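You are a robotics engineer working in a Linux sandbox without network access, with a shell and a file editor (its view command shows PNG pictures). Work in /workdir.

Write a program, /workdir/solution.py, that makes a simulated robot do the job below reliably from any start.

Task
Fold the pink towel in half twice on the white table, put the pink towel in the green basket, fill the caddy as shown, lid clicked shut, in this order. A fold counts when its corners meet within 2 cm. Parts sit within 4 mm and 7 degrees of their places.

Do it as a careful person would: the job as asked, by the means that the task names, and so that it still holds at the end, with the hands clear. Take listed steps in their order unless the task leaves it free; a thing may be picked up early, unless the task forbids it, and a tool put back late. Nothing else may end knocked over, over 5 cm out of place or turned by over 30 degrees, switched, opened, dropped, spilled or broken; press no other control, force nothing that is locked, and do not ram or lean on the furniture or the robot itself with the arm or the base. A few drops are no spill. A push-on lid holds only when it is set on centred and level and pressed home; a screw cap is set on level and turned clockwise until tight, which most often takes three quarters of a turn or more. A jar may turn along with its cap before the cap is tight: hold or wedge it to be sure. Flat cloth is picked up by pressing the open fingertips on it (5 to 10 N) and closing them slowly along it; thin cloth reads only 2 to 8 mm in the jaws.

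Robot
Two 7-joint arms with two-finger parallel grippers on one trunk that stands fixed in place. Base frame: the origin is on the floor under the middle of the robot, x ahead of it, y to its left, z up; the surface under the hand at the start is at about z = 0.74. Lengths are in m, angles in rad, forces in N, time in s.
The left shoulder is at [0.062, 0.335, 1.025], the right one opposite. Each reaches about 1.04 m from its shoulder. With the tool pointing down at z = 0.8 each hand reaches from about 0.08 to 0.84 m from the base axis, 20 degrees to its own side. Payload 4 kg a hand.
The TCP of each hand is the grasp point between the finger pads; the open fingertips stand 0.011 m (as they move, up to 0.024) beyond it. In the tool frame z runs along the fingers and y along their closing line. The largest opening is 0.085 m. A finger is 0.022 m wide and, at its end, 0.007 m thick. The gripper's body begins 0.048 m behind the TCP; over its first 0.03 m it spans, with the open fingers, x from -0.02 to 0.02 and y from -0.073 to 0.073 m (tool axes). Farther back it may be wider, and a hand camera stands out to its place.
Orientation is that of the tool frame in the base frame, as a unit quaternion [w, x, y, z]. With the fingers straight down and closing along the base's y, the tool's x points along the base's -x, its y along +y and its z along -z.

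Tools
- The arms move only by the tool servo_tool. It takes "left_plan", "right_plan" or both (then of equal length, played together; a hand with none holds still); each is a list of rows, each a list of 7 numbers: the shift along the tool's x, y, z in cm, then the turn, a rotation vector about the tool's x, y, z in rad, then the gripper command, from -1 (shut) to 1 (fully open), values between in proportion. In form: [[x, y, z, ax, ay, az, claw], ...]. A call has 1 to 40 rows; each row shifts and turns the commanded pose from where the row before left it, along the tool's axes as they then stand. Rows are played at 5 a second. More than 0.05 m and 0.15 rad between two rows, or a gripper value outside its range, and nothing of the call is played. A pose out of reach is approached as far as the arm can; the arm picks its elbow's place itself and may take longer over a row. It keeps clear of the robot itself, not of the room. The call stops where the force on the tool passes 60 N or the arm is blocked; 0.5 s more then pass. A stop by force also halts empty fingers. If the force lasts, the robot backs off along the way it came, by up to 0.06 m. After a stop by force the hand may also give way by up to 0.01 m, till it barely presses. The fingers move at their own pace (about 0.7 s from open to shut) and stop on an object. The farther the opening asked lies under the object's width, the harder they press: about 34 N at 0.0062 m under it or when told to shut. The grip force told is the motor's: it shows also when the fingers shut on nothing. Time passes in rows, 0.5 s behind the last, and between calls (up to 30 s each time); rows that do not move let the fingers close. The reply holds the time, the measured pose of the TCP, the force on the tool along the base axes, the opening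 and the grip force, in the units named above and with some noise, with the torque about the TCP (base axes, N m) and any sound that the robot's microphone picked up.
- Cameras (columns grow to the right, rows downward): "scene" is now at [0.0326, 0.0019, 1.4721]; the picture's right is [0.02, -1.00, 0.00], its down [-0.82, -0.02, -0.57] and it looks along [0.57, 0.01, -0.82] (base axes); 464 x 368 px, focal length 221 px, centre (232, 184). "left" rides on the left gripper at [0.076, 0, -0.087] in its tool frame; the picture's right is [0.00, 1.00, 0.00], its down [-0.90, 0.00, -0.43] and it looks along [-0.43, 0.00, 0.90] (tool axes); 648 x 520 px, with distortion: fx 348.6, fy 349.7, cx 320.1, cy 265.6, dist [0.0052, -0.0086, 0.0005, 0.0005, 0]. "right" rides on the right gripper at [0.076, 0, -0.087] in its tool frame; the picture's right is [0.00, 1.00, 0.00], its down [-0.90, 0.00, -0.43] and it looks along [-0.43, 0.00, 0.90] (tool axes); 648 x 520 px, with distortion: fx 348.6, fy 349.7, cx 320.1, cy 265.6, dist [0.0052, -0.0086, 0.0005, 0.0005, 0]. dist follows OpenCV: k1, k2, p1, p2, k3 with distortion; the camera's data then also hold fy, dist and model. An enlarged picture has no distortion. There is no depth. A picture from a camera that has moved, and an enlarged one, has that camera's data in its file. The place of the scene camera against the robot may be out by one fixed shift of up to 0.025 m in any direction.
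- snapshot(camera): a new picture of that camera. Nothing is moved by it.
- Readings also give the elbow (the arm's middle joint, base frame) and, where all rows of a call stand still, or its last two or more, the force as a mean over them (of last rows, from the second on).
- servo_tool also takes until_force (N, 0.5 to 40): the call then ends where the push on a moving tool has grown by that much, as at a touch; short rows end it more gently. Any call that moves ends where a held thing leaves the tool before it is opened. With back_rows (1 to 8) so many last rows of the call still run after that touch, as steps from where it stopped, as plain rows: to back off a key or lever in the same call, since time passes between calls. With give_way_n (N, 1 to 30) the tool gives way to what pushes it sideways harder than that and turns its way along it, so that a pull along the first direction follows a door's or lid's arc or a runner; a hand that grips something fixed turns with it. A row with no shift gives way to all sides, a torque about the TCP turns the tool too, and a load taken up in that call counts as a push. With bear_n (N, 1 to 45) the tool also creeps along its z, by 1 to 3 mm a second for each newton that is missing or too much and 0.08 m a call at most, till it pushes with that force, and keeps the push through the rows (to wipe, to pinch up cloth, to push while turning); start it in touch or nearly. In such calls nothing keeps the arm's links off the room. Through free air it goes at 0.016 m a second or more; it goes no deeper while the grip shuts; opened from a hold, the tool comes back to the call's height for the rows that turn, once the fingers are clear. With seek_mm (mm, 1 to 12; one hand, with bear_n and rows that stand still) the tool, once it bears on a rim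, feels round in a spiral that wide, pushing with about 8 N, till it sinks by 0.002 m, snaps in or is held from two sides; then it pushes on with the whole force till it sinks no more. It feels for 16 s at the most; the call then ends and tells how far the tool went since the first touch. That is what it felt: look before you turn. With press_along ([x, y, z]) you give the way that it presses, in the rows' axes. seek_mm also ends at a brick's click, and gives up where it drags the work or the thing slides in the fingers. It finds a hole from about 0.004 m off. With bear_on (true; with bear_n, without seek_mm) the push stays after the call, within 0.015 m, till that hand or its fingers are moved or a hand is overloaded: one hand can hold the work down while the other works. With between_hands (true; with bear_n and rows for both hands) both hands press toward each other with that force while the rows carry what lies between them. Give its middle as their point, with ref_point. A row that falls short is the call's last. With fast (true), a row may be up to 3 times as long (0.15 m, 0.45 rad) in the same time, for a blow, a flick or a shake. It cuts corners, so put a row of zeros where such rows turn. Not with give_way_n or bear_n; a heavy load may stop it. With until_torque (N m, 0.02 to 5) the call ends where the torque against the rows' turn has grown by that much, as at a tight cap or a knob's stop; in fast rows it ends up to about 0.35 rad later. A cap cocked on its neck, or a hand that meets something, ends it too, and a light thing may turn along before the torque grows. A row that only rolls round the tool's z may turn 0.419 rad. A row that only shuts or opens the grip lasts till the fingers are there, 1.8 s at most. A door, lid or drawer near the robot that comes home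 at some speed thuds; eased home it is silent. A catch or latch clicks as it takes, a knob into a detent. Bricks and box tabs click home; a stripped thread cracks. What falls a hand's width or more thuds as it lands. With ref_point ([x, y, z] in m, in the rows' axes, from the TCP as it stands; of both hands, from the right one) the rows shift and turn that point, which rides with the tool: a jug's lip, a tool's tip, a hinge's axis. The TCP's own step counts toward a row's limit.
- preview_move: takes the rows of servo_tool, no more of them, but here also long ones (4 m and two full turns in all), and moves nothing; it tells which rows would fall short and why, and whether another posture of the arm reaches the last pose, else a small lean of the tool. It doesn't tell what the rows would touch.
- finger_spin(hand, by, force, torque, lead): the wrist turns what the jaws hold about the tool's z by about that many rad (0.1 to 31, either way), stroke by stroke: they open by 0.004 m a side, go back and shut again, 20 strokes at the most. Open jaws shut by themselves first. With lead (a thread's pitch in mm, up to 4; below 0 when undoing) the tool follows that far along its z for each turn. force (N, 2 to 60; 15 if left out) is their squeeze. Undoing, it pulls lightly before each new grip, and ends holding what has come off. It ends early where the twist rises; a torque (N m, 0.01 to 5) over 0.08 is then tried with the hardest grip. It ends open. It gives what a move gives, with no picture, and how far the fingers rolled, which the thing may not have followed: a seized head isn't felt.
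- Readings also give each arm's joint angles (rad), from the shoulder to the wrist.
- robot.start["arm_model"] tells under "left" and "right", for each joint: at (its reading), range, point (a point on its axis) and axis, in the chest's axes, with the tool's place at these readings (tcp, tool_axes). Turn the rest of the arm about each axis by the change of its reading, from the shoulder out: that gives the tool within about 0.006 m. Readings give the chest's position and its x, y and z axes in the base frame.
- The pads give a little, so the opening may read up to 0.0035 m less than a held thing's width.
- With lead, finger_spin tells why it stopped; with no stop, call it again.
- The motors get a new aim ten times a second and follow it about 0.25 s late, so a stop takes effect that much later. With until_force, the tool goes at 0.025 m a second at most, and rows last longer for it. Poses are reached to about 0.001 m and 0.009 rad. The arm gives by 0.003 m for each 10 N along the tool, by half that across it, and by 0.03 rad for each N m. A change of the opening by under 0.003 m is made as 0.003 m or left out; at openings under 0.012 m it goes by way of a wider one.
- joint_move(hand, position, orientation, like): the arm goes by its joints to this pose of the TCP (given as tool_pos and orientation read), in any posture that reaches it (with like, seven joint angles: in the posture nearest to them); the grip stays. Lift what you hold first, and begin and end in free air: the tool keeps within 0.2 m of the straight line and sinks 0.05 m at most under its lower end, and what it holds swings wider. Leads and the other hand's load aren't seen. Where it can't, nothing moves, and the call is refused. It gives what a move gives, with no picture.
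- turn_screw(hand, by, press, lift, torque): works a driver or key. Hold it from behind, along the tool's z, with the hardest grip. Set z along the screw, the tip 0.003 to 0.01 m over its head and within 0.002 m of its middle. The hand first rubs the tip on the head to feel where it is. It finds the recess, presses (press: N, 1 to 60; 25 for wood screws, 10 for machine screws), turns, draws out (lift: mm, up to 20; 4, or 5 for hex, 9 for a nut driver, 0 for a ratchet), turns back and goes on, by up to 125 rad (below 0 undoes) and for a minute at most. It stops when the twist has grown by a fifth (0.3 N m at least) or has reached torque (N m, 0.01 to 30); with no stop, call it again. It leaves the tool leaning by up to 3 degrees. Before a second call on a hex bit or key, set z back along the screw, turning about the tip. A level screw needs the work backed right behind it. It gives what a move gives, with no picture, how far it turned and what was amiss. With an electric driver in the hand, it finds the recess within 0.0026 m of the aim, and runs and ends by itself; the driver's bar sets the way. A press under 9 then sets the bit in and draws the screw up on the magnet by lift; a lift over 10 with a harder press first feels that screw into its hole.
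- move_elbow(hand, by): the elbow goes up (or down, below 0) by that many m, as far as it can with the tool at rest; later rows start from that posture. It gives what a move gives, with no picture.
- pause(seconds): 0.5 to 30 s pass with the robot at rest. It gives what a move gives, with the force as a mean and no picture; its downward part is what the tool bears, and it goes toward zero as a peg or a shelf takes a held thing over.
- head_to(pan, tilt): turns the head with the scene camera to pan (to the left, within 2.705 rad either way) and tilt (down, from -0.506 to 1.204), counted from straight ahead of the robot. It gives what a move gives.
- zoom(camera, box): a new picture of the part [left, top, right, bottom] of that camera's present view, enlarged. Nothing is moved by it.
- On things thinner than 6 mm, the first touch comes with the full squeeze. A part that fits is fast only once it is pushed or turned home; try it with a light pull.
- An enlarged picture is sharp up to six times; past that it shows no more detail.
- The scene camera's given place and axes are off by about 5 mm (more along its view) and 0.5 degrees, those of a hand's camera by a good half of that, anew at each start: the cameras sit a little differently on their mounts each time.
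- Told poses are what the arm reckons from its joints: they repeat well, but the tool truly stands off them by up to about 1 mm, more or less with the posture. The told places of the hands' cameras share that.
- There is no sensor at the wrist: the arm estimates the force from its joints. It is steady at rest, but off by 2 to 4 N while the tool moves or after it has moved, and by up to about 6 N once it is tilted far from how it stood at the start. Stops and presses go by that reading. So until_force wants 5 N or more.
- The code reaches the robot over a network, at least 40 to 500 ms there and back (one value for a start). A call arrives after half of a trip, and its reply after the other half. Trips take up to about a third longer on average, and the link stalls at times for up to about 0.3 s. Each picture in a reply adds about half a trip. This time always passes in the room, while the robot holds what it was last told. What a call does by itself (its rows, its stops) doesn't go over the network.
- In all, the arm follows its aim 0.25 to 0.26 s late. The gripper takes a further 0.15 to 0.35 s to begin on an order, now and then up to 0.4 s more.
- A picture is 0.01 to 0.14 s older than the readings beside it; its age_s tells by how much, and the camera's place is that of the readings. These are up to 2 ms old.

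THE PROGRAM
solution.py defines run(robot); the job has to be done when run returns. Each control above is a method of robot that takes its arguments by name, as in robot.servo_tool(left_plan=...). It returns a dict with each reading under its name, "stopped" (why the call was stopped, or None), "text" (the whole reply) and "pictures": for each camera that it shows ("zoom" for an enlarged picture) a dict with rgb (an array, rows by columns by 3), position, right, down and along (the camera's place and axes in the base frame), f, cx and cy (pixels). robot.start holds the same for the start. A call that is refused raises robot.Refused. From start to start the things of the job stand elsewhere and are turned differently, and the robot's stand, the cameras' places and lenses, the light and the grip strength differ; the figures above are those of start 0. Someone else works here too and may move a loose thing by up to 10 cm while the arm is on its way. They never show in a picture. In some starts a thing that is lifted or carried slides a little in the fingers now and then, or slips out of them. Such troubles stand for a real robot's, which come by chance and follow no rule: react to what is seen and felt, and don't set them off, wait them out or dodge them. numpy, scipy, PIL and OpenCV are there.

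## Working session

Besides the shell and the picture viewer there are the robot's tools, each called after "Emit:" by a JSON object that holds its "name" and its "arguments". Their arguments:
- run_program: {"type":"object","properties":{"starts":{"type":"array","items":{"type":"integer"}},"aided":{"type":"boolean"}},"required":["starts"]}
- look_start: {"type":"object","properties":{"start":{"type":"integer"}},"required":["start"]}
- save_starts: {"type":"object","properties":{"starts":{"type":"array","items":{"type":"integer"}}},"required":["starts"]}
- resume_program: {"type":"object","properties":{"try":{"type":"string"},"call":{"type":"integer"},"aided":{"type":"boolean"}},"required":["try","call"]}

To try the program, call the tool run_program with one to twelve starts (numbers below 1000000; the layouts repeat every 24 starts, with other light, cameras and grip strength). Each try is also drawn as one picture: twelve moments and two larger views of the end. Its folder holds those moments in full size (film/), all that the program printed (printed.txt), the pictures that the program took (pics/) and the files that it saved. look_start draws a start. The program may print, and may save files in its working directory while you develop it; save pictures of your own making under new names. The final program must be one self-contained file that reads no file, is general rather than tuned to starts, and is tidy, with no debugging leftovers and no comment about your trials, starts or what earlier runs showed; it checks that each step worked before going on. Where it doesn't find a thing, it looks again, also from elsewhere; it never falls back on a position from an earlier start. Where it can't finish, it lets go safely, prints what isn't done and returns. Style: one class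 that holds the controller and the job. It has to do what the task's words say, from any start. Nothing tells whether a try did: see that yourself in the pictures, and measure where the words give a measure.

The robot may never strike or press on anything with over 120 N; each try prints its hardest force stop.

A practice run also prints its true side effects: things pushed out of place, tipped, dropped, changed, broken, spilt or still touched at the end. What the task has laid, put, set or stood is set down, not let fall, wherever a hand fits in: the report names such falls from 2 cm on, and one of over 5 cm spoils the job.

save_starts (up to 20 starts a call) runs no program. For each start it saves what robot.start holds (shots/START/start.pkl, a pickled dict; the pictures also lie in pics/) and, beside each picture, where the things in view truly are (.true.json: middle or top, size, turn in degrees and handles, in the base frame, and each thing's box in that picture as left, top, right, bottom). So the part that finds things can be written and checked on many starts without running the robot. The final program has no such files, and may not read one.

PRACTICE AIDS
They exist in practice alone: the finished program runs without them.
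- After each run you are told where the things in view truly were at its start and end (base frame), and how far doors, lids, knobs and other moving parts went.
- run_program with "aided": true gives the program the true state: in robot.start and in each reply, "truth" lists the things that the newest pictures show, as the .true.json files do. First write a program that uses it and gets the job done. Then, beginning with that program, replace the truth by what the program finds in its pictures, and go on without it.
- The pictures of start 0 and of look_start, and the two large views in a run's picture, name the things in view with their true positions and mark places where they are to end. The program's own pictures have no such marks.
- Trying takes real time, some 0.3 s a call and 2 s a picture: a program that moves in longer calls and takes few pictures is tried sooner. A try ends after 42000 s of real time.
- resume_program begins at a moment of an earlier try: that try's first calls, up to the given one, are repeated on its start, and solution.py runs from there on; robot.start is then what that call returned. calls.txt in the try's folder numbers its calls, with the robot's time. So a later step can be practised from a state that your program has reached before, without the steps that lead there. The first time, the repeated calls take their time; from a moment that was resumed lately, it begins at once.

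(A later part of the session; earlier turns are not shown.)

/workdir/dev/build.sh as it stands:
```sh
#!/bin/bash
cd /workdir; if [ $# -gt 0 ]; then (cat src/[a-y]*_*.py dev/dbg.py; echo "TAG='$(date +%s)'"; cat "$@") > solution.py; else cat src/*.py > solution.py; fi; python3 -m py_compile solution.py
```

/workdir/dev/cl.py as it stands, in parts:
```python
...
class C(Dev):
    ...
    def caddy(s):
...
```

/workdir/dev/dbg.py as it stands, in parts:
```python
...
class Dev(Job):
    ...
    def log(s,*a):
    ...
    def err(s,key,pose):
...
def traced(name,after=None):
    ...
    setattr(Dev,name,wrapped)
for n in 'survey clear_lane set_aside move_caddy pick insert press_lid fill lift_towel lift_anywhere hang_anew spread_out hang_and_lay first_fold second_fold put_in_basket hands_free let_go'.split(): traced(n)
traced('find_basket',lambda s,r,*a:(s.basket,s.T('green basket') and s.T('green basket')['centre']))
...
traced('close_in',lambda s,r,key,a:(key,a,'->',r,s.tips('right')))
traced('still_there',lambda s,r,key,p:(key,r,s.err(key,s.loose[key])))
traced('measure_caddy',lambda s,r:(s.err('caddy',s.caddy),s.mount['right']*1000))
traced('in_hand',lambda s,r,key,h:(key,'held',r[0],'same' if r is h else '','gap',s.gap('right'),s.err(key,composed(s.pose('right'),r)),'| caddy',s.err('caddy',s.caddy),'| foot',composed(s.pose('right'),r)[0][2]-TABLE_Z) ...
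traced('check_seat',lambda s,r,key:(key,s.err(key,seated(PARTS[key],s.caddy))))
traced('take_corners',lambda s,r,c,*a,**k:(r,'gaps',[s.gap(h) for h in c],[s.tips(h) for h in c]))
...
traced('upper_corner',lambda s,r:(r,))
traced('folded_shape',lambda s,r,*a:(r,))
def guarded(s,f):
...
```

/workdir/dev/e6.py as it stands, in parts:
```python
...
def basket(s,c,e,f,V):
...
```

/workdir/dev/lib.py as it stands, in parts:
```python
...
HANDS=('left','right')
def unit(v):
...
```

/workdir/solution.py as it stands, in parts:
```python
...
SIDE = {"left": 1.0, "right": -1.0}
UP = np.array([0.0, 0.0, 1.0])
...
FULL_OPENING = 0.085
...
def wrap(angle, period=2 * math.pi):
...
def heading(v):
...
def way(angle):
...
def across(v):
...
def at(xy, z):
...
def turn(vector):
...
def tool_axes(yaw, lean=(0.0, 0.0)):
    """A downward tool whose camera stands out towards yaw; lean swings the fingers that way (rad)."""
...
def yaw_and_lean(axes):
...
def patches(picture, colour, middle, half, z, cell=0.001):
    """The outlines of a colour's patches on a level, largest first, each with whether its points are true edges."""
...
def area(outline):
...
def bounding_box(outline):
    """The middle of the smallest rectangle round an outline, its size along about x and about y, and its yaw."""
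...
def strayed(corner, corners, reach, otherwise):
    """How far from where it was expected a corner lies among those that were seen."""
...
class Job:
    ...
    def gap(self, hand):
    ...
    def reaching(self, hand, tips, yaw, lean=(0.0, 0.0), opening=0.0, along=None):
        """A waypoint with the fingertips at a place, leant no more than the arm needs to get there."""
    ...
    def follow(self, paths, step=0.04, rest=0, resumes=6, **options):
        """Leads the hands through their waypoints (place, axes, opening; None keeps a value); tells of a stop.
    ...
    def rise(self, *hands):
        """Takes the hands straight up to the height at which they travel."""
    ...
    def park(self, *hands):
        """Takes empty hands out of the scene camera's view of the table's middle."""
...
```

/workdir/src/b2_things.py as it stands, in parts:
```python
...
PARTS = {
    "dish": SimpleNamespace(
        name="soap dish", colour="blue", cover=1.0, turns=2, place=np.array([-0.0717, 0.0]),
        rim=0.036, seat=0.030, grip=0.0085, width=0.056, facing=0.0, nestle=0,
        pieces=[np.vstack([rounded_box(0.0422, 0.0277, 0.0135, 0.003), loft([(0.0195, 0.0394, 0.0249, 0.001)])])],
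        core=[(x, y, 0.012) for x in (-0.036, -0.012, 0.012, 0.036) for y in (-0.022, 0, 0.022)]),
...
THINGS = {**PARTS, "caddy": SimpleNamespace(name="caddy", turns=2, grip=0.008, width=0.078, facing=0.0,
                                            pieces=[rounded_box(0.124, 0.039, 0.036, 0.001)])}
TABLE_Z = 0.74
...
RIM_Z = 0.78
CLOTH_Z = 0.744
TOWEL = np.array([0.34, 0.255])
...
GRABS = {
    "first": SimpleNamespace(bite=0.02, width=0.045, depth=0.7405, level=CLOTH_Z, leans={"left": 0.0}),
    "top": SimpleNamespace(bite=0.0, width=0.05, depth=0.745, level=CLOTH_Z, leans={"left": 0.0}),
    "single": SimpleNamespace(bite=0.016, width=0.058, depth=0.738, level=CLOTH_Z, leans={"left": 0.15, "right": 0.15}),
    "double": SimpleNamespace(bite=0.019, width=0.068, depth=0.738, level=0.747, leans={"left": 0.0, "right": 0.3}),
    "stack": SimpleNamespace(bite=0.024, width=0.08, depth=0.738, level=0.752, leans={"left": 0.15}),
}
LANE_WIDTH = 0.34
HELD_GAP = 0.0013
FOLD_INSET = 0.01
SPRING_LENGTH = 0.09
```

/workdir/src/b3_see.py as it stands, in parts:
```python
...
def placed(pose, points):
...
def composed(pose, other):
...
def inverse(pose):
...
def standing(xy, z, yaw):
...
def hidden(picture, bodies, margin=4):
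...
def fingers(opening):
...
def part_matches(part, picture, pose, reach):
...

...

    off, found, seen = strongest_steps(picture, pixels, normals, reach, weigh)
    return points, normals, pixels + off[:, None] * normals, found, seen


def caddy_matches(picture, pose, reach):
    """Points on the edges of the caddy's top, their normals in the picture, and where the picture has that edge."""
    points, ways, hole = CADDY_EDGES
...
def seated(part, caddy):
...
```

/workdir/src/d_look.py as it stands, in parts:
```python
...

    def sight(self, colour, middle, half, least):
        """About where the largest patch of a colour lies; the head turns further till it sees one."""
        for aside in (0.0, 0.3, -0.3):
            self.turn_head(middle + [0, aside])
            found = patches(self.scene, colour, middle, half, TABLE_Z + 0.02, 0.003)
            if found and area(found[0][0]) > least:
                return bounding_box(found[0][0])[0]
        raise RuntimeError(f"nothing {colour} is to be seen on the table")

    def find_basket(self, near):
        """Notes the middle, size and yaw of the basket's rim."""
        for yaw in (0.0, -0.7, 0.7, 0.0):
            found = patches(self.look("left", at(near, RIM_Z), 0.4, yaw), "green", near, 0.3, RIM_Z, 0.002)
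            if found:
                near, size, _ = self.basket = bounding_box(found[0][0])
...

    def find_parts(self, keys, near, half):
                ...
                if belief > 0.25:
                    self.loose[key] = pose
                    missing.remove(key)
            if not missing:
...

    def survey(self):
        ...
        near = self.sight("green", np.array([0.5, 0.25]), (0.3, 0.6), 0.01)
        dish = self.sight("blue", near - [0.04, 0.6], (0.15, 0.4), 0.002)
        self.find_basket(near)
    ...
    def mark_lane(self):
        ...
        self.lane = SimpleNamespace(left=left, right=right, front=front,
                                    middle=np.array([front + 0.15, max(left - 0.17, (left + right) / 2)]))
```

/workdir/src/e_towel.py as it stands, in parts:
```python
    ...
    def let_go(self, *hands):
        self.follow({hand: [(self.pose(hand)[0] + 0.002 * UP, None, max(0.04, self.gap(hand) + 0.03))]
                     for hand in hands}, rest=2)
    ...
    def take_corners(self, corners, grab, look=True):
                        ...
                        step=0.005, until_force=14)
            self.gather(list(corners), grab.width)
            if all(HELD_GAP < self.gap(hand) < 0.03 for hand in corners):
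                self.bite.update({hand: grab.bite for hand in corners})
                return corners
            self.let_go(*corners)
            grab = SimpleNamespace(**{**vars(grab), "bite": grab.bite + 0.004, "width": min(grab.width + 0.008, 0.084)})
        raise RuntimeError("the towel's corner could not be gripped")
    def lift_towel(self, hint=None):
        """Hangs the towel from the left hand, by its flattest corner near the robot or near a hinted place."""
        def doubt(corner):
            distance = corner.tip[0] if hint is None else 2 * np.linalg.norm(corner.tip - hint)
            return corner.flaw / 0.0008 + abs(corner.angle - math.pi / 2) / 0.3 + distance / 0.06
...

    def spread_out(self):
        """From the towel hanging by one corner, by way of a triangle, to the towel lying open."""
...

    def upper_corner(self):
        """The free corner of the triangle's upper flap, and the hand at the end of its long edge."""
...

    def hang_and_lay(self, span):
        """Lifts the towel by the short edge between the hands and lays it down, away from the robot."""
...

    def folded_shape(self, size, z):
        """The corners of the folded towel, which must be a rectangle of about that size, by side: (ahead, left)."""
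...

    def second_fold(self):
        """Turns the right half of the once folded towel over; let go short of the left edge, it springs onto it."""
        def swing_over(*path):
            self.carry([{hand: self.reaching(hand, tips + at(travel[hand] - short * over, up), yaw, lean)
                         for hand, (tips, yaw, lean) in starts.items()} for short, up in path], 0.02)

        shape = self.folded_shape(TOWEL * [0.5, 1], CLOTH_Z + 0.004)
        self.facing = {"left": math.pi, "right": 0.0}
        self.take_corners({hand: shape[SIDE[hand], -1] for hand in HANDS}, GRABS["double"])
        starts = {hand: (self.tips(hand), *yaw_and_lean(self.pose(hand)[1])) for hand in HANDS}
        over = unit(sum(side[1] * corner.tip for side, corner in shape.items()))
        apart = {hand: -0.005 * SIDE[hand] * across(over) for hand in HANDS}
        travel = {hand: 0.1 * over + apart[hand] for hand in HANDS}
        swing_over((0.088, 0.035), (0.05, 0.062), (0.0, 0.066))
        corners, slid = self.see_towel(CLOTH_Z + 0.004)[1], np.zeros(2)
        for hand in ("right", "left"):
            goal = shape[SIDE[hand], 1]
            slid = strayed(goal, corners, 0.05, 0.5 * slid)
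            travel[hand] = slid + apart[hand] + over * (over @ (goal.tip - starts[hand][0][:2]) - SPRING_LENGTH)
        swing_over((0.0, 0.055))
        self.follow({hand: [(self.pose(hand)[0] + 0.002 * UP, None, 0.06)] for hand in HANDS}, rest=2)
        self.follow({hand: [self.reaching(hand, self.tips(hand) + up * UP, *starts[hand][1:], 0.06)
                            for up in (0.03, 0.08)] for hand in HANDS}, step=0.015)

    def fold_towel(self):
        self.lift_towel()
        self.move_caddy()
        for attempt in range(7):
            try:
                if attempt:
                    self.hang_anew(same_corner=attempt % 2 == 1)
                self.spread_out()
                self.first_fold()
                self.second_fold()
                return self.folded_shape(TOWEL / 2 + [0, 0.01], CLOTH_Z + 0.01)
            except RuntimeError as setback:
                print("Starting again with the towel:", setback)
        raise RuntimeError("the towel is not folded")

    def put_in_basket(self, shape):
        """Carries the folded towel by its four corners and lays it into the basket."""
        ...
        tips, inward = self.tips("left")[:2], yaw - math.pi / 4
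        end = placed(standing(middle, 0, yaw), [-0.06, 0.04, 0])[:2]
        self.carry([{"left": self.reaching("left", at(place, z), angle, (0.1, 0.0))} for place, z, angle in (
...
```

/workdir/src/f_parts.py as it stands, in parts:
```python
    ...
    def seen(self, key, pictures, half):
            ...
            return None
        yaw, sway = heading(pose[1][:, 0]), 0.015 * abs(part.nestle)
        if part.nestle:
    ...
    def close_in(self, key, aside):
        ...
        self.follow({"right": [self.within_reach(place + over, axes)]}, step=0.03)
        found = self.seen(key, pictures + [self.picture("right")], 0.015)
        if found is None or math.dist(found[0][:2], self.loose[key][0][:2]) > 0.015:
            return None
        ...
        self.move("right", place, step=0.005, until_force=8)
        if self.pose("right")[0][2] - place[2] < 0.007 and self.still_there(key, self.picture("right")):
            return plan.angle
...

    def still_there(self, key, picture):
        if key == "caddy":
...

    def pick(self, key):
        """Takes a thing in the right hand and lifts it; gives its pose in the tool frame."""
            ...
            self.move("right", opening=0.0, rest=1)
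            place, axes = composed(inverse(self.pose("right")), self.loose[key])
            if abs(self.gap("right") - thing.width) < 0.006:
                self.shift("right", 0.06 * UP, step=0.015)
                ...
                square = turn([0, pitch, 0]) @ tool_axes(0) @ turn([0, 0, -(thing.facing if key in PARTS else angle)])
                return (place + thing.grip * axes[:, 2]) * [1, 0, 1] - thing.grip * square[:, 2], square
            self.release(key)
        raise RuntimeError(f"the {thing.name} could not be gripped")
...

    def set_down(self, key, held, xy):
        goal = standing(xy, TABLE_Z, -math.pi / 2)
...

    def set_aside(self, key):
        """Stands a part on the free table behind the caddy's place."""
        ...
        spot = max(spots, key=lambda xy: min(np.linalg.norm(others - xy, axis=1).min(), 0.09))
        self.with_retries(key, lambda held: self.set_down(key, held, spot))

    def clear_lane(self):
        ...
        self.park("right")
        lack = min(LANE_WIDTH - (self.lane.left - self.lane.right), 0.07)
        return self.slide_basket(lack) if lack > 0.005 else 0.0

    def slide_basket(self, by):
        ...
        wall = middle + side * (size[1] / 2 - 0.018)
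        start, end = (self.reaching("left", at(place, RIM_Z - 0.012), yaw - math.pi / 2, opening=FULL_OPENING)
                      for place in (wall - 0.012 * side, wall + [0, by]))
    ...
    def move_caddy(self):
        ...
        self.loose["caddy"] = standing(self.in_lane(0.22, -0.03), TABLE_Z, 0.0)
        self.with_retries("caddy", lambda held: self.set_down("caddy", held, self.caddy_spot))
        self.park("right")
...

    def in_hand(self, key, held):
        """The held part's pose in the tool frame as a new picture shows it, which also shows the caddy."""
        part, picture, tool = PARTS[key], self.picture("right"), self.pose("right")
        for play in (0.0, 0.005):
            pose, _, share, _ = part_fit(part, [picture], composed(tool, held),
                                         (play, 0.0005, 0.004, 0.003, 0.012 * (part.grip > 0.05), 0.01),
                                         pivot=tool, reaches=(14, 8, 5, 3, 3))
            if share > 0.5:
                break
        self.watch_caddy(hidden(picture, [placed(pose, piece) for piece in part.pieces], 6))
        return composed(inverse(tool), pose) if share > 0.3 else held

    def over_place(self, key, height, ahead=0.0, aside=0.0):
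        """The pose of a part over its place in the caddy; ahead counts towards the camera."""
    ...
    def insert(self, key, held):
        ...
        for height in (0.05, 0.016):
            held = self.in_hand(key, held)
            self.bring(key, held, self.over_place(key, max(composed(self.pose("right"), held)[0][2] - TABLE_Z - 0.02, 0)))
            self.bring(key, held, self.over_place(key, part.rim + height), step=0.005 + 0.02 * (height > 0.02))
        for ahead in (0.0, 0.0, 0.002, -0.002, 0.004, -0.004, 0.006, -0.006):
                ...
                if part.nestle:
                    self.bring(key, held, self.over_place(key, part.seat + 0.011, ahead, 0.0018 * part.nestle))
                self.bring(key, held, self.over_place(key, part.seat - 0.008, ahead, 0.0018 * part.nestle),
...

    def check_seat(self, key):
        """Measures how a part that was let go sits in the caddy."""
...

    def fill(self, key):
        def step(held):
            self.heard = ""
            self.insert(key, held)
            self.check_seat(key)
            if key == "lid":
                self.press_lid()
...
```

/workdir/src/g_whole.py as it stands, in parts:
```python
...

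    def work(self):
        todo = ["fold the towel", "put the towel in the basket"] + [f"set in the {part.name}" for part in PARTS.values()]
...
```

View /workdir/tmp/m.png

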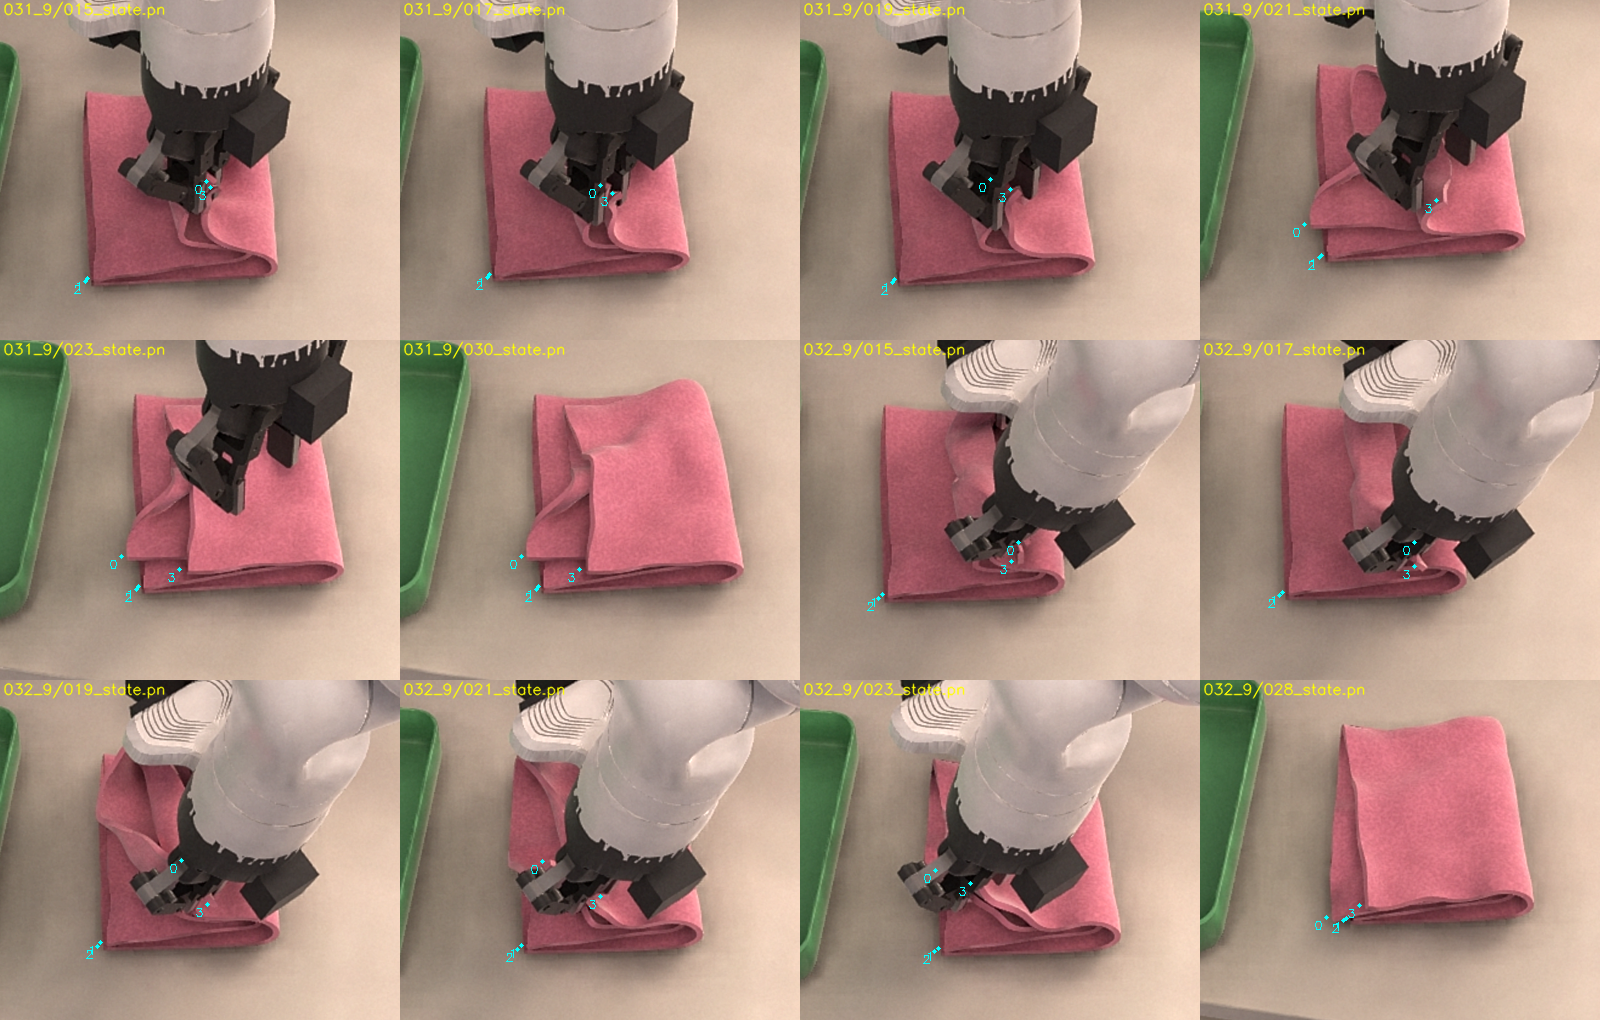

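```bash
cd /workdir
python3 - <<'E'
import re
def sub(path,old,new,n=1):
    s=open(path).read(); assert s.count(old)>=1,(path,old); open(path,'w').write(s.replace(old,new) if n==0 else s.replace(old,new,n))
def cut(path,a,b,new):
    s=open(path).read(); i=s.index(a); j=s.index(b,i) if b else len(s); open(path,'w').write(s[:i]+new+s[j:])
T='src/e_towel.py'
sub(T,'''            self.gather(list(corners), grab.width)
            if all(HELD_GAP < self.gap(hand) < 0.03 for hand in corners):
                self.bite.update({hand: grab.bite for hand in corners})
                return corners
            self.let_go(*corners)
''','''            if all(self.tips(hand)[2] < RIM_Z - 0.01 for hand in corners) or not look:
                self.gather(list(corners), grab.width)
            if all(HELD_GAP < self.gap(hand) < 0.03 for hand in corners):
                self.bite.update({hand: grab.bite for hand in corners})
                return corners
            self.let_go(*corners)
''')
sub(T,'''None, max(0.04, self.gap(hand) + 0.03))]''','''None, max(0.04, self.gap(hand)))]''')
sub(T,'''by its flattest corner near the robot or near a hinted place."""''','''by its flattest corner at the front right or near a hinted place."""''')
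sub(T,"distance = corner.tip[0] if hint is None","distance = corner.tip.sum() if hint is None")
cut(T,'    def spread_out(self):','    def upper_corner(self):','''    def spread_out(self, opposite):
        """From the towel hanging by one corner, by way of a triangle, to the towel lying open."""
        self.facing["right"] = 0.0
        self.take_corners({"right": opposite}, GRABS["single"])
        span = np.linalg.norm(TOWEL) - sum(self.bite.values()) - 0.004
        self.carry([self.edge_poses(self.in_lane(ahead, span / 2 - 0.15), z, share * span, splay=math.pi / 2)
                    for ahead, z, share in ((0.11, 0.88, 0.82), (0.08, 0.99, 0.9), (-0.01, 0.975, 1), (0.01, 0.94, 1),
                                            (0.24, 0.8, 1), (0.26, 0.79, 1))])
        hand, corner = self.upper_corner()
        self.let_go(hand)
        self.facing[hand] = 0.0
        self.take_corners({hand: corner}, GRABS["single"])
        self.hang_and_lay()
        self.carry([self.edge_poses((self.tips("left") + self.tips("right"))[:2] / 2 + [0.015, 0], 0.79, self.span())])
        self.let_go(*HANDS)

''')
cut(T,'    def hang_and_lay(self, span):','    def folded_shape(self','''    def span(self):
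        """How far apart the hands are when a short edge is straight between them."""
        return TOWEL[1] - 0.72 * sum(self.bite.values()) - 0.008

    def hang_and_lay(self):
        """Lifts the towel by the short edge between the hands and lays it down till it lies flat and free."""
        aside = 0.0
        for _ in range(3):
            left, right = (self.tips(hand)[:2] for hand in HANDS)
            middle, inward = (left + right) / 2, heading(left - right) - math.pi / 2
            start = min(np.linalg.norm(left - right), self.span())
            self.carry([self.edge_poses(middle + 0.02 * way(inward), 0.83, start, inward),
                        self.edge_poses((middle + self.in_lane(0.15)) / 2, 0.96, start, inward / 2)]
                       + [self.edge_poses(self.in_lane(ahead, aside), z, self.span())
                          for ahead, z in ((0.12, 1.11), (-0.03, 1.11), (-0.02, 1.07), (0.285, 0.835))])
            left, right = self.near_corners()
            if left is not None:
                spare = self.lane.left - LANE_MARGINS[0] - left.tip[1], right.tip[1] - self.lane.right - LANE_MARGINS[1]
                if min(spare) > 0:
                    return
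                aside += np.clip((spare[0] - spare[1]) / 2, min(spare) - 0.015, 0.015 - min(spare))
        raise RuntimeError("the towel does not come to lie flat and free")

    def near_corners(self):
        """The left and the right corner of the short edge that lies towards the robot, if it lies flat."""
        corners = self.see_towel()[1]
        left, right = (min((corner for corner in corners if abs(corner.angle - math.pi / 2) < 0.35
                            and corner.inward @ way(-SIDE[hand] * math.pi / 4) > 0.8),
                           key=lambda corner: corner.tip[0], default=None) for hand in HANDS)
        if left is None or right is None or abs(math.dist(left.tip, right.tip) - TOWEL[1]) > 0.02:
            return None, None
        return left, right

    def first_fold(self):
        """Lifts the open towel by its near corners, lays it down again and folds these onto the other two.

        The upper layer goes a little to the left, since it will be the inner one of the second fold and stick out.
        """
        def near_edge():
            corners = self.near_corners()
            if corners[0] is None:
                raise RuntimeError("the towel's near edge does not lie flat")
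            return dict(zip(HANDS, corners))

        self.rise(*HANDS)
        corners = near_edge()
        self.facing = {hand: 0.0 for hand in HANDS}
        seen = self.take_corners(corners, GRABS["single"])
        error = np.mean([seen[hand].tip - corners[hand].tip for hand in HANDS], 0)
        if np.linalg.norm(error) < 0.03:
            self.scene_shift += error
        self.hang_and_lay()
        for path in (((0.16, 0.85), (0.08, 0.816)), ((FOLD_INSET + 0.015, 0.77), (FOLD_INSET, 0.755))):
            left, right = (corner.tip for corner in near_edge().values())
            inward, middle = heading(left - right) - math.pi / 2, (left + right) / 2 + FOLD_SKEW * unit(left - right)
            self.carry([self.edge_poses(middle + ahead * way(inward), z, self.span(), inward) for ahead, z in path], 0.025)
        self.let_go(*HANDS)

''')
cut(T,'    def second_fold(self):','    def put_in_basket(self','''    def second_fold(self):
        """Turns the right half of the once folded towel over, and lets its edge unroll from the opening fingers."""
        def waypoint(hand, along, up, opening=0.0, apart=0.005):
            tips, yaw, lean = starts[hand]
            swing = turn([0, 0, twist])[:2, :2]
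            place = tips[:2] - near + along * over - apart * SIDE[hand] * across(over)
            return self.reaching(hand, at(near + slid + swing @ place, tips[2] + up), yaw + twist, swing @ lean, opening)

        shape = self.folded_shape(TOWEL * [0.5, 1], CLOTH_Z + 0.004)
        self.facing = {"left": math.pi, "right": 0.0}
        self.take_corners({hand: shape[SIDE[hand], -1] for hand in HANDS}, GRABS["double"])
        starts = {hand: (self.tips(hand), *yaw_and_lean(self.pose(hand)[1])) for hand in HANDS}
        over = unit(sum(side[1] * corner.tip for side, corner in shape.items()))
        near, far, slid, twist = shape[-1, 1].tip, shape[1, 1].tip, np.zeros(2), 0.0
        self.carry([{hand: waypoint(hand, along, up) for hand in HANDS}
                    for along, up in ((0.015, 0.03), (0.055, 0.052), (0.1, 0.052))], 0.02)
        corners = self.see_towel(CLOTH_Z + 0.004)[1]
        slid = strayed(shape[-1, 1], corners, 0.05, -0.025 * over)
        twist = wrap(heading(far + strayed(shape[1, 1], corners, 0.05, slid / 3) - near - slid) - heading(far - near))
        end = over @ (near - starts["right"][0][:2]) - UNROLLED_LENGTH
        self.carry([{hand: waypoint(hand, end, 0.03) for hand in HANDS}], 0.02)
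        for along, up, opening in ((0.001, 0.03, 0.014), (0.02, 0.03, 0.016), (0.04, 0.035, 0.022), (0.06, 0.045, 0.03)):
            self.follow({hand: [waypoint(hand, end + along, up, opening)] for hand in HANDS}, step=0.008, rest=1)
        self.follow({hand: [waypoint(hand, end + 0.06, up, 0.03, apart) for up, apart in ((0.1, 0.005), (0.16, 0.03))]
                     for hand in HANDS}, step=0.02)

    def fold_towel(self):
        """Folds the towel twice; after any setback it is hung up and spread out again."""
        self.lift_towel()
        self.move_caddy()
        same_corner = False
        for attempt in range(8):
            try:
                if attempt:
                    self.hang_anew(same_corner)
                same_corner = False
                opposite = self.opposite_corner()
                same_corner = attempt % 2 == 0
                self.spread_out(opposite)
                self.first_fold()
                self.second_fold()
                return self.folded_shape(TOWEL / 2 + [0, 0.015], CLOTH_Z + 0.01)
            except RuntimeError as setback:
                print("Starting again with the towel:", setback)
        raise RuntimeError("the towel is not folded")

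''')
sub(T,"[-0.06, 0.04, 0]","[-0.06, 0.048, 0]")
B='src/b2_things.py'
sub(B,"LANE_WIDTH = 0.34","LANE_MARGINS = (0.042, 0.022)"); sub(B,"SPRING_LENGTH = 0.09","FOLD_SKEW = 0.01\nUNROLLED_LENGTH = 0.083")
L='src/d_look.py'
sub(L,'''middle=np.array([front + 0.15, max(left - 0.17, (left + right) / 2)]))''','''middle=np.array([front + 0.15, max(left - 0.2, (left + right) / 2 - 0.012)]))''')
cut(L,'    def sight(self','    def find_basket(','''    def sight(self, colour, middle, half, least):
        """About where the largest patch of a colour lies; the head turns further till it sees one, then a hand looks."""
        for aside in (0.0, 0.3, -0.3, None):
            if aside is None:
                picture = self.look("left" if middle[1] > 0.1 else "right", at(middle, TABLE_Z), 0.5, 0.0)
            else:
                self.turn_head(middle + [0, aside])
                picture = self.overview(middle, max(half))
            found = patches(picture, colour, middle, half, TABLE_Z + 0.02, 0.003)
            if found and area(found[0][0]) > least:
                return bounding_box(found[0][0])[0]
        raise RuntimeError(f"nothing {colour} is to be seen on the table")

''')
sub(L,"(0.15, 0.4), 0.002)","(0.15, 0.4), 0.0012)")
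sub(L,'''                    self.loose[key] = pose
''','''                    self.loose[key] = (pose[0], self.tray[1]) if self.tray and PARTS[key].nestle else pose
''')
P='src/f_parts.py'
sub(P,"0.015 * abs(part.nestle)",'0.015 * (key == "comb")')
sub(P,'''        found = self.seen(key, pictures + [self.picture("right")], 0.015)
''','''        pictures.append(self.picture("right"))
        found = self.seen(key, pictures, 0.015)
''')
sub(P,'self.still_there(key, self.picture("right"))','self.still_there(key, self.loose[key], pictures[-1])')
cut(P,'    def still_there(','    def pick(','''    def still_there(self, key, pose, before):
        """Whether a new picture shows a thing in its pose about as plainly as an earlier one did."""
        picture = self.picture("right")
        if key == "caddy":
            found, share, _ = caddy_fit([picture], pose)
            return share > 0.3 and math.dist(found[0], pose[0]) < 0.008
        others = [placed(seated(PARTS[other], self.caddy), piece) for other in self.filled if other == "comb"
                  for piece in PARTS[other].pieces]
        now, then = (likeness(PARTS[key], [hidden(view, others)], pose) for view in (picture, before))
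        return now > min(0.2, 0.5 * then - 0.1)

''')
cut(P,'    def set_down(','    def set_aside(','''    def set_down(self, key, held, goal):
        self.convey(key, held, goal)
        self.bring(key, held, (goal[0] + 0.05 * UP, goal[1]))
        self.bring(key, held, (goal[0] - 0.005 * UP, goal[1]), step=0.004, until_force=7 + 3 * (key == "caddy"))
        self.release(key)
        self.loose[key] = goal

    def with_retries(self, key, step):
        """Picks a thing up and does a step with it; where that fails, the thing goes back and is picked up anew."""
        for _ in range(5):
            held = self.pick(key)
            origin = composed(self.gripped_at, held)
            try:
                return step(held)
            except RuntimeError as setback:
                print("Trying again:", setback)
                if self.holds("right"):
                    self.set_down(key, held, origin)
                self.hands_free()
        raise RuntimeError(f"the {THINGS[key].name} is not in its place")

''')
sub(P,'''            place, axes = composed(inverse(self.pose("right")), self.loose[key])
''','''            gripped_at = self.pose("right")
            place, axes = composed(inverse(gripped_at), self.loose[key])
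''')
sub(P,'''                return (place + thing.grip * axes[:, 2]) * [1, 0, 1] - thing.grip * square[:, 2], square
''','''                held = (place + thing.grip * axes[:, 2]) * [1, 0, 1] - thing.grip * square[:, 2], square
                self.loose[key] = composed(gripped_at, held)
                return held
''')
sub(P,"origin = composed(self.gripped_at, held)","origin = self.loose[key]")
sub(P,"self.set_down(key, held, spot))","self.set_down(key, held, standing(spot, TABLE_Z, -math.pi / 2)))")
sub(P,'''self.with_retries("caddy", lambda held: self.set_down("caddy", held, self.caddy_spot))''','''goal = standing(self.caddy_spot, TABLE_Z, -math.pi / 2)
        self.with_retries("caddy", lambda held: self.set_down("caddy", held, goal))''')
sub(P,'''        lack = min(LANE_WIDTH - (self.lane.left - self.lane.right), 0.07)
        return self.slide_basket(lack) if lack > 0.005 else 0.0''','''        lack = TOWEL[1] + sum(LANE_MARGINS) + 0.035 - (self.lane.left - self.lane.right)
        return self.slide_basket(min(lack, 0.095)) if lack > 0.005 else 0.0''')
sub(P,"yaw - math.pi / 2, opening=FULL_OPENING)","yaw - math.pi / 2, 0.35 * side * (by > 0),\n                                    FULL_OPENING)")
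cut(P,'    def in_hand(','    def over_place(','''    def in_hand(self, key, held):
        """The held part's pose in the tool frame as a new picture shows it, which also shows the caddy."""
        part, picture, tool = PARTS[key], self.picture("right"), self.pose("right")
        before = [placed(seated(PARTS[other], self.caddy), piece) for other in self.filled for piece in PARTS[other].pieces
                  if (PARTS[other].place - part.place) @ way(part.facing) > 0.02]
        slid, shifted = (part_fit(part, [hidden(picture, before)], composed(tool, held),
                                  (play, 0.0005, 0.004, 0.003, 0.006 * (part.grip > 0.05), 0.01),
                                  pivot=tool, reaches=(14, 8, 5, 3, 3)) for play in (0.0, 0.005))
        pose, _, share, _ = shifted if shifted[2] > slid[2] + 0.15 else slid
        self.watch_caddy(hidden(picture, [placed(pose, piece) for piece in part.pieces], 6))
        return composed(inverse(tool), pose) if share > 0.3 else held, picture

''')
sub(P,"            held = self.in_hand(key, held)\n            self.bring(key, held, self.over_place(key, max","            held = self.in_hand(key, held)[0]\n            self.bring(key, held, self.over_place(key, max")
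sub(P,"            held = self.in_hand(key, held)\n            self.bring(key, held, self.over_place(key, part.rim + 0.01,","            held = self.in_hand(key, held)[0]\n            self.bring(key, held, self.over_place(key, part.rim + 0.01,")
sub(P,'''                held = self.in_hand(key, held)
                if composed(self.pose("right"), held)[0][2] < TABLE_Z + (part.rim + part.seat) / 2:
                    return self.release(key)''','''                held, picture = self.in_hand(key, held)
                if composed(self.pose("right"), held)[0][2] < TABLE_Z + (part.rim + part.seat) / 2:
                    self.release(key)
                    return picture''')
sub(P,"0.0018 * part.nestle","0.0022 * part.nestle",0)
cut(P,'    def check_seat(','    def fill(','''    def check_seat(self, key, before):
        """Checks that a part that was let go has stayed in its place, and measures those that have play there."""
        part = PARTS[key]
        goal = self.loose[key] = seated(part, self.caddy)
        if not self.still_there(key, goal, before):
            raise RuntimeError(f"the {part.name} does not sit in its place")
        if part.cover == 1:
            pose, _, share, _ = part_fit(part, [self.picture("right")], goal, (0.004, 0.004, 0, 0, 0, 0.1 * part.turns))
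            if share > 0.5 and (math.dist(pose[0], goal[0]) > 0.0037 or pose[1][:, 0] @ goal[1][:, 0] < math.cos(0.11)):
                self.loose[key] = pose
                raise RuntimeError(f"the {part.name} sits askew")

''')
sub(P,'''            self.insert(key, held)
            self.check_seat(key)
''','''            self.check_seat(key, self.insert(key, held))
''')
S='src/b3_see.py'
sub(S,'''    off, found, seen = strongest_steps(picture, pixels, normals, reach, weigh)
    return points, normals, pixels + off[:, None] * normals, found, seen


def caddy_matches''','''    off, found, seen = strongest_steps(picture, pixels, normals, reach, weigh)
    free = placed(pose, points)[:, 2] > (TABLE_Z + 0.046) * abs(part.nestle)
    return points, normals, pixels + off[:, None] * normals, found & free, seen & free


def caddy_matches''')
G='src/g_whole.py'
cut(G,'    def work(self):',None,'''    def do_towel(self, todo):
        slid = self.clear_lane()
        try:
            shape = self.fold_towel()
            del todo[0]
            self.put_in_basket(shape)
            del todo[0]
        finally:
            self.hands_free()
            if slid > 0.03:
                self.slide_basket(-slid)

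    def work(self):
        todo = ["fold the towel", "put the towel in the basket"] + [f"set in the {part.name}" for part in PARTS.values()]
        try:
            self.survey()
            self.do_towel(todo)
            self.park("left")
            self.measure_caddy()
            self.find_parts(PARTS, self.tray[0][:2], (0.2, 0.26))
            for key in PARTS:
                self.fill(key)
                del todo[0]
        except (RuntimeError, self.robot.Refused) as failure:
            print(f"Stopped, because {failure}. Not done: {', '.join(todo)}.")
        self.hands_free()
''')
D='dev/dbg.py'
sub(D,"traced('still_there',lambda s,r,key,p:(key,r,s.err(key,s.loose[key])))","traced('still_there',lambda s,r,key,p,b:(key,r,s.err(key,p)))")
sub(D,"traced('in_hand',lambda s,r,key,h:(key,'held',r[0],'same' if r is h else '','gap',s.gap('right'),s.err(key,composed(s.pose('right'),r)),'| caddy',s.err('caddy',s.caddy),'| foot',composed(s.pose('right'),r)[0][2]-TABLE_Z))","traced('in_hand',lambda s,r,key,h:(key,'held',r[0][0],'same' if r[0] is h else '','gap',s.gap('right'),s.err(key,composed(s.pose('right'),r[0])),'| caddy',s.err('caddy',s.caddy),'| foot',composed(s.pose('right'),r[0])[0][2]-TABLE_Z))")
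sub(D,"traced('check_seat',lambda s,r,key:","traced('check_seat',lambda s,r,key,b:")
sub(D,"traced('folded_shape',lambda s,r,*a:(r,))","traced('folded_shape',lambda s,r,*a:([c.tip for c in r.values()],))")
sub(D,"second_fold put_in_basket","second_fold put_in_basket slide_basket")
E
cat > dev/h6.py <<'E'
def run(robot):
    s=Dev(robot); s.log('layout',s.layout)
    n=[0]; again=s.hang_anew; put=s.put_in_basket
    def limited(*a):
        n[0]+=1
        if n[0]>2: raise SystemError('enough')
        return again(*a)
    def put2(shape):
        put(shape); s.look('left',at(s.basket[0],0.76),0.3,0.0); s.park('left'); s.overview(s.basket[0],0.17)
    s.hang_anew=limited; s.put_in_basket=put2
    guarded(s,s.work)
    if s.caddy is not None:
        s.look('right',s.caddy[0]+0.05*UP,0.35,0.0)
        for key in s.filled: s.log('FINAL',key,s.err(key,seated(PARTS[key],s.caddy)))
E
dev/build.sh dev/h6.py; python3 -m pyflakes solution.py 2>/dev/null | head
cat > tmp/t16.py <<'E'
exec(open('/workdir/tmp/lib.py').read())
# offline: in_hand for brush of 026_start20 with the new rules
part=PARTS['brush']
for n in ('255','258','261','265','294'):
    p=view('runs/026_start20/my/%s_in_hand'%n); tool=p['poses']['right']; cad=tpose(p['truth'],'caddy')
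    held=(np.array([0.001,0,0.1699]),tool_axes(0)@turn([0,0,-part.facing]))
    q=hidden(p,[placed(seated(PARTS['comb'],cad),PARTS['comb'].pieces[0])])
    for play in (0,.005):
        r=part_fit(part,[q],composed(tool,held),(play,.0005,.004,.003,.006,.01),pivot=tool,reaches=(14,8,5,3,3)); print(n,play,composed(inverse(tool),r[0])[0],round(r[2],2),r[3])
for d,a,b,key in (('026_start20','294_in_hand','297_check_seat','brush'),('026_start5','235_in_hand','238_check_seat','tube'),('026_start5','247_close_in','250_close_in','tube')):
    out=[]
    for n in (a,b):
        p=view('runs/%s/my/%s'%(d,n)); cad=tpose(p['truth'],'caddy')
        if key=='brush': p=hidden(p,[placed(seated(PARTS['comb'],cad),PARTS['comb'].pieces[0])])
        out.append(round(likeness(PARTS[key],[p],seated(PARTS[key],cad)),2))
    print(key,out)
E
python3 tmp/t16.py
```

```text
255 0 [0.0011 0.001  0.1703] 0.11 8
255 0.005 [0.0015 0.001  0.1699] 0.11 8
258 0 [0.001  0.0015 0.1699] 0.29 22
258 0.005 [0.0005 0.0015 0.1705] 0.29 21
261 0 [0.0009 0.0015 0.1702] 0.39 28
261 0.005 [-0.0014  0.0014  0.1727] 0.41 30
265 0 [0.001  0.0013 0.17  ] 0.39 27
265 0.005 [0.0003 0.0014 0.1707] 0.49 34
294 0 [0.0012 0.0018 0.1702] 0.53 32
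294 0.005 [0.0014 0.0018 0.1699] 0.52 31
brush [np.float32(-0.2), np.float32(0.13)]
tube [np.float32(0.1), np.float32(0.05)]
tube [np.float32(0.06), np.float32(0.07)]
```

```bash
cd /workdir && ls && ls runs | tail -5 && wc -l src/*.py dev/*.py && cat dev/build.sh && cat dev/h6.py
```

```text
__pycache__
dev
pics
runs
shots
solution.py
src
start0
tmp
028_start9
029_start9
030_start9
031_start9
032_start9
    75 src/a_head.py
    38 src/b1_view.py
   113 src/b2_things.py
   300 src/b3_see.py
    73 src/b4_cloth.py
   182 src/c_motion.py
    92 src/d_look.py
   334 src/e_towel.py
   319 src/f_parts.py
    37 src/g_whole.py
     2 src/z_run.py
    49 dev/cl.py
    28 dev/cl2.py
    85 dev/dbg.py
    32 dev/e1.py
    30 dev/e2.py
    33 dev/e3.py
    63 dev/e4.py
    31 dev/e5.py
    83 dev/e6.py
    27 dev/e7.py
    12 dev/e8.py
    25 dev/e9.py
    76 dev/f1.py
    32 dev/f2.py
    24 dev/g1.py
    39 dev/g2.py
    19 dev/h1.py
    19 dev/h2.py
    39 dev/h3.py
     8 dev/h4.py
    35 dev/h5.py
    14 dev/h6.py
    52 dev/lib.py
  2420 total
#!/bin/bash
cd /workdir; if [ $# -gt 0 ]; then (cat src/[a-y]*_*.py dev/dbg.py; echo "TAG='$(date +%s)'"; cat "$@") > solution.py; else cat src/*.py > solution.py; fi; python3 -m py_compile solution.py
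def run(robot):
    s=Dev(robot); s.log('layout',s.layout)
    n=[0]; again=s.hang_anew; put=s.put_in_basket
    def limited(*a):
        n[0]+=1
        if n[0]>2: raise SystemError('enough')
        return again(*a)
    def put2(shape):
        put(shape); s.look('left',at(s.basket[0],0.76),0.3,0.0); s.park('left'); s.overview(s.basket[0],0.17)
    s.hang_anew=limited; s.put_in_basket=put2
    guarded(s,s.work)
    if s.caddy is not None:
        s.look('right',s.caddy[0]+0.05*UP,0.35,0.0)
        for key in s.filled: s.log('FINAL',key,s.err(key,seated(PARTS[key],s.caddy)))
```

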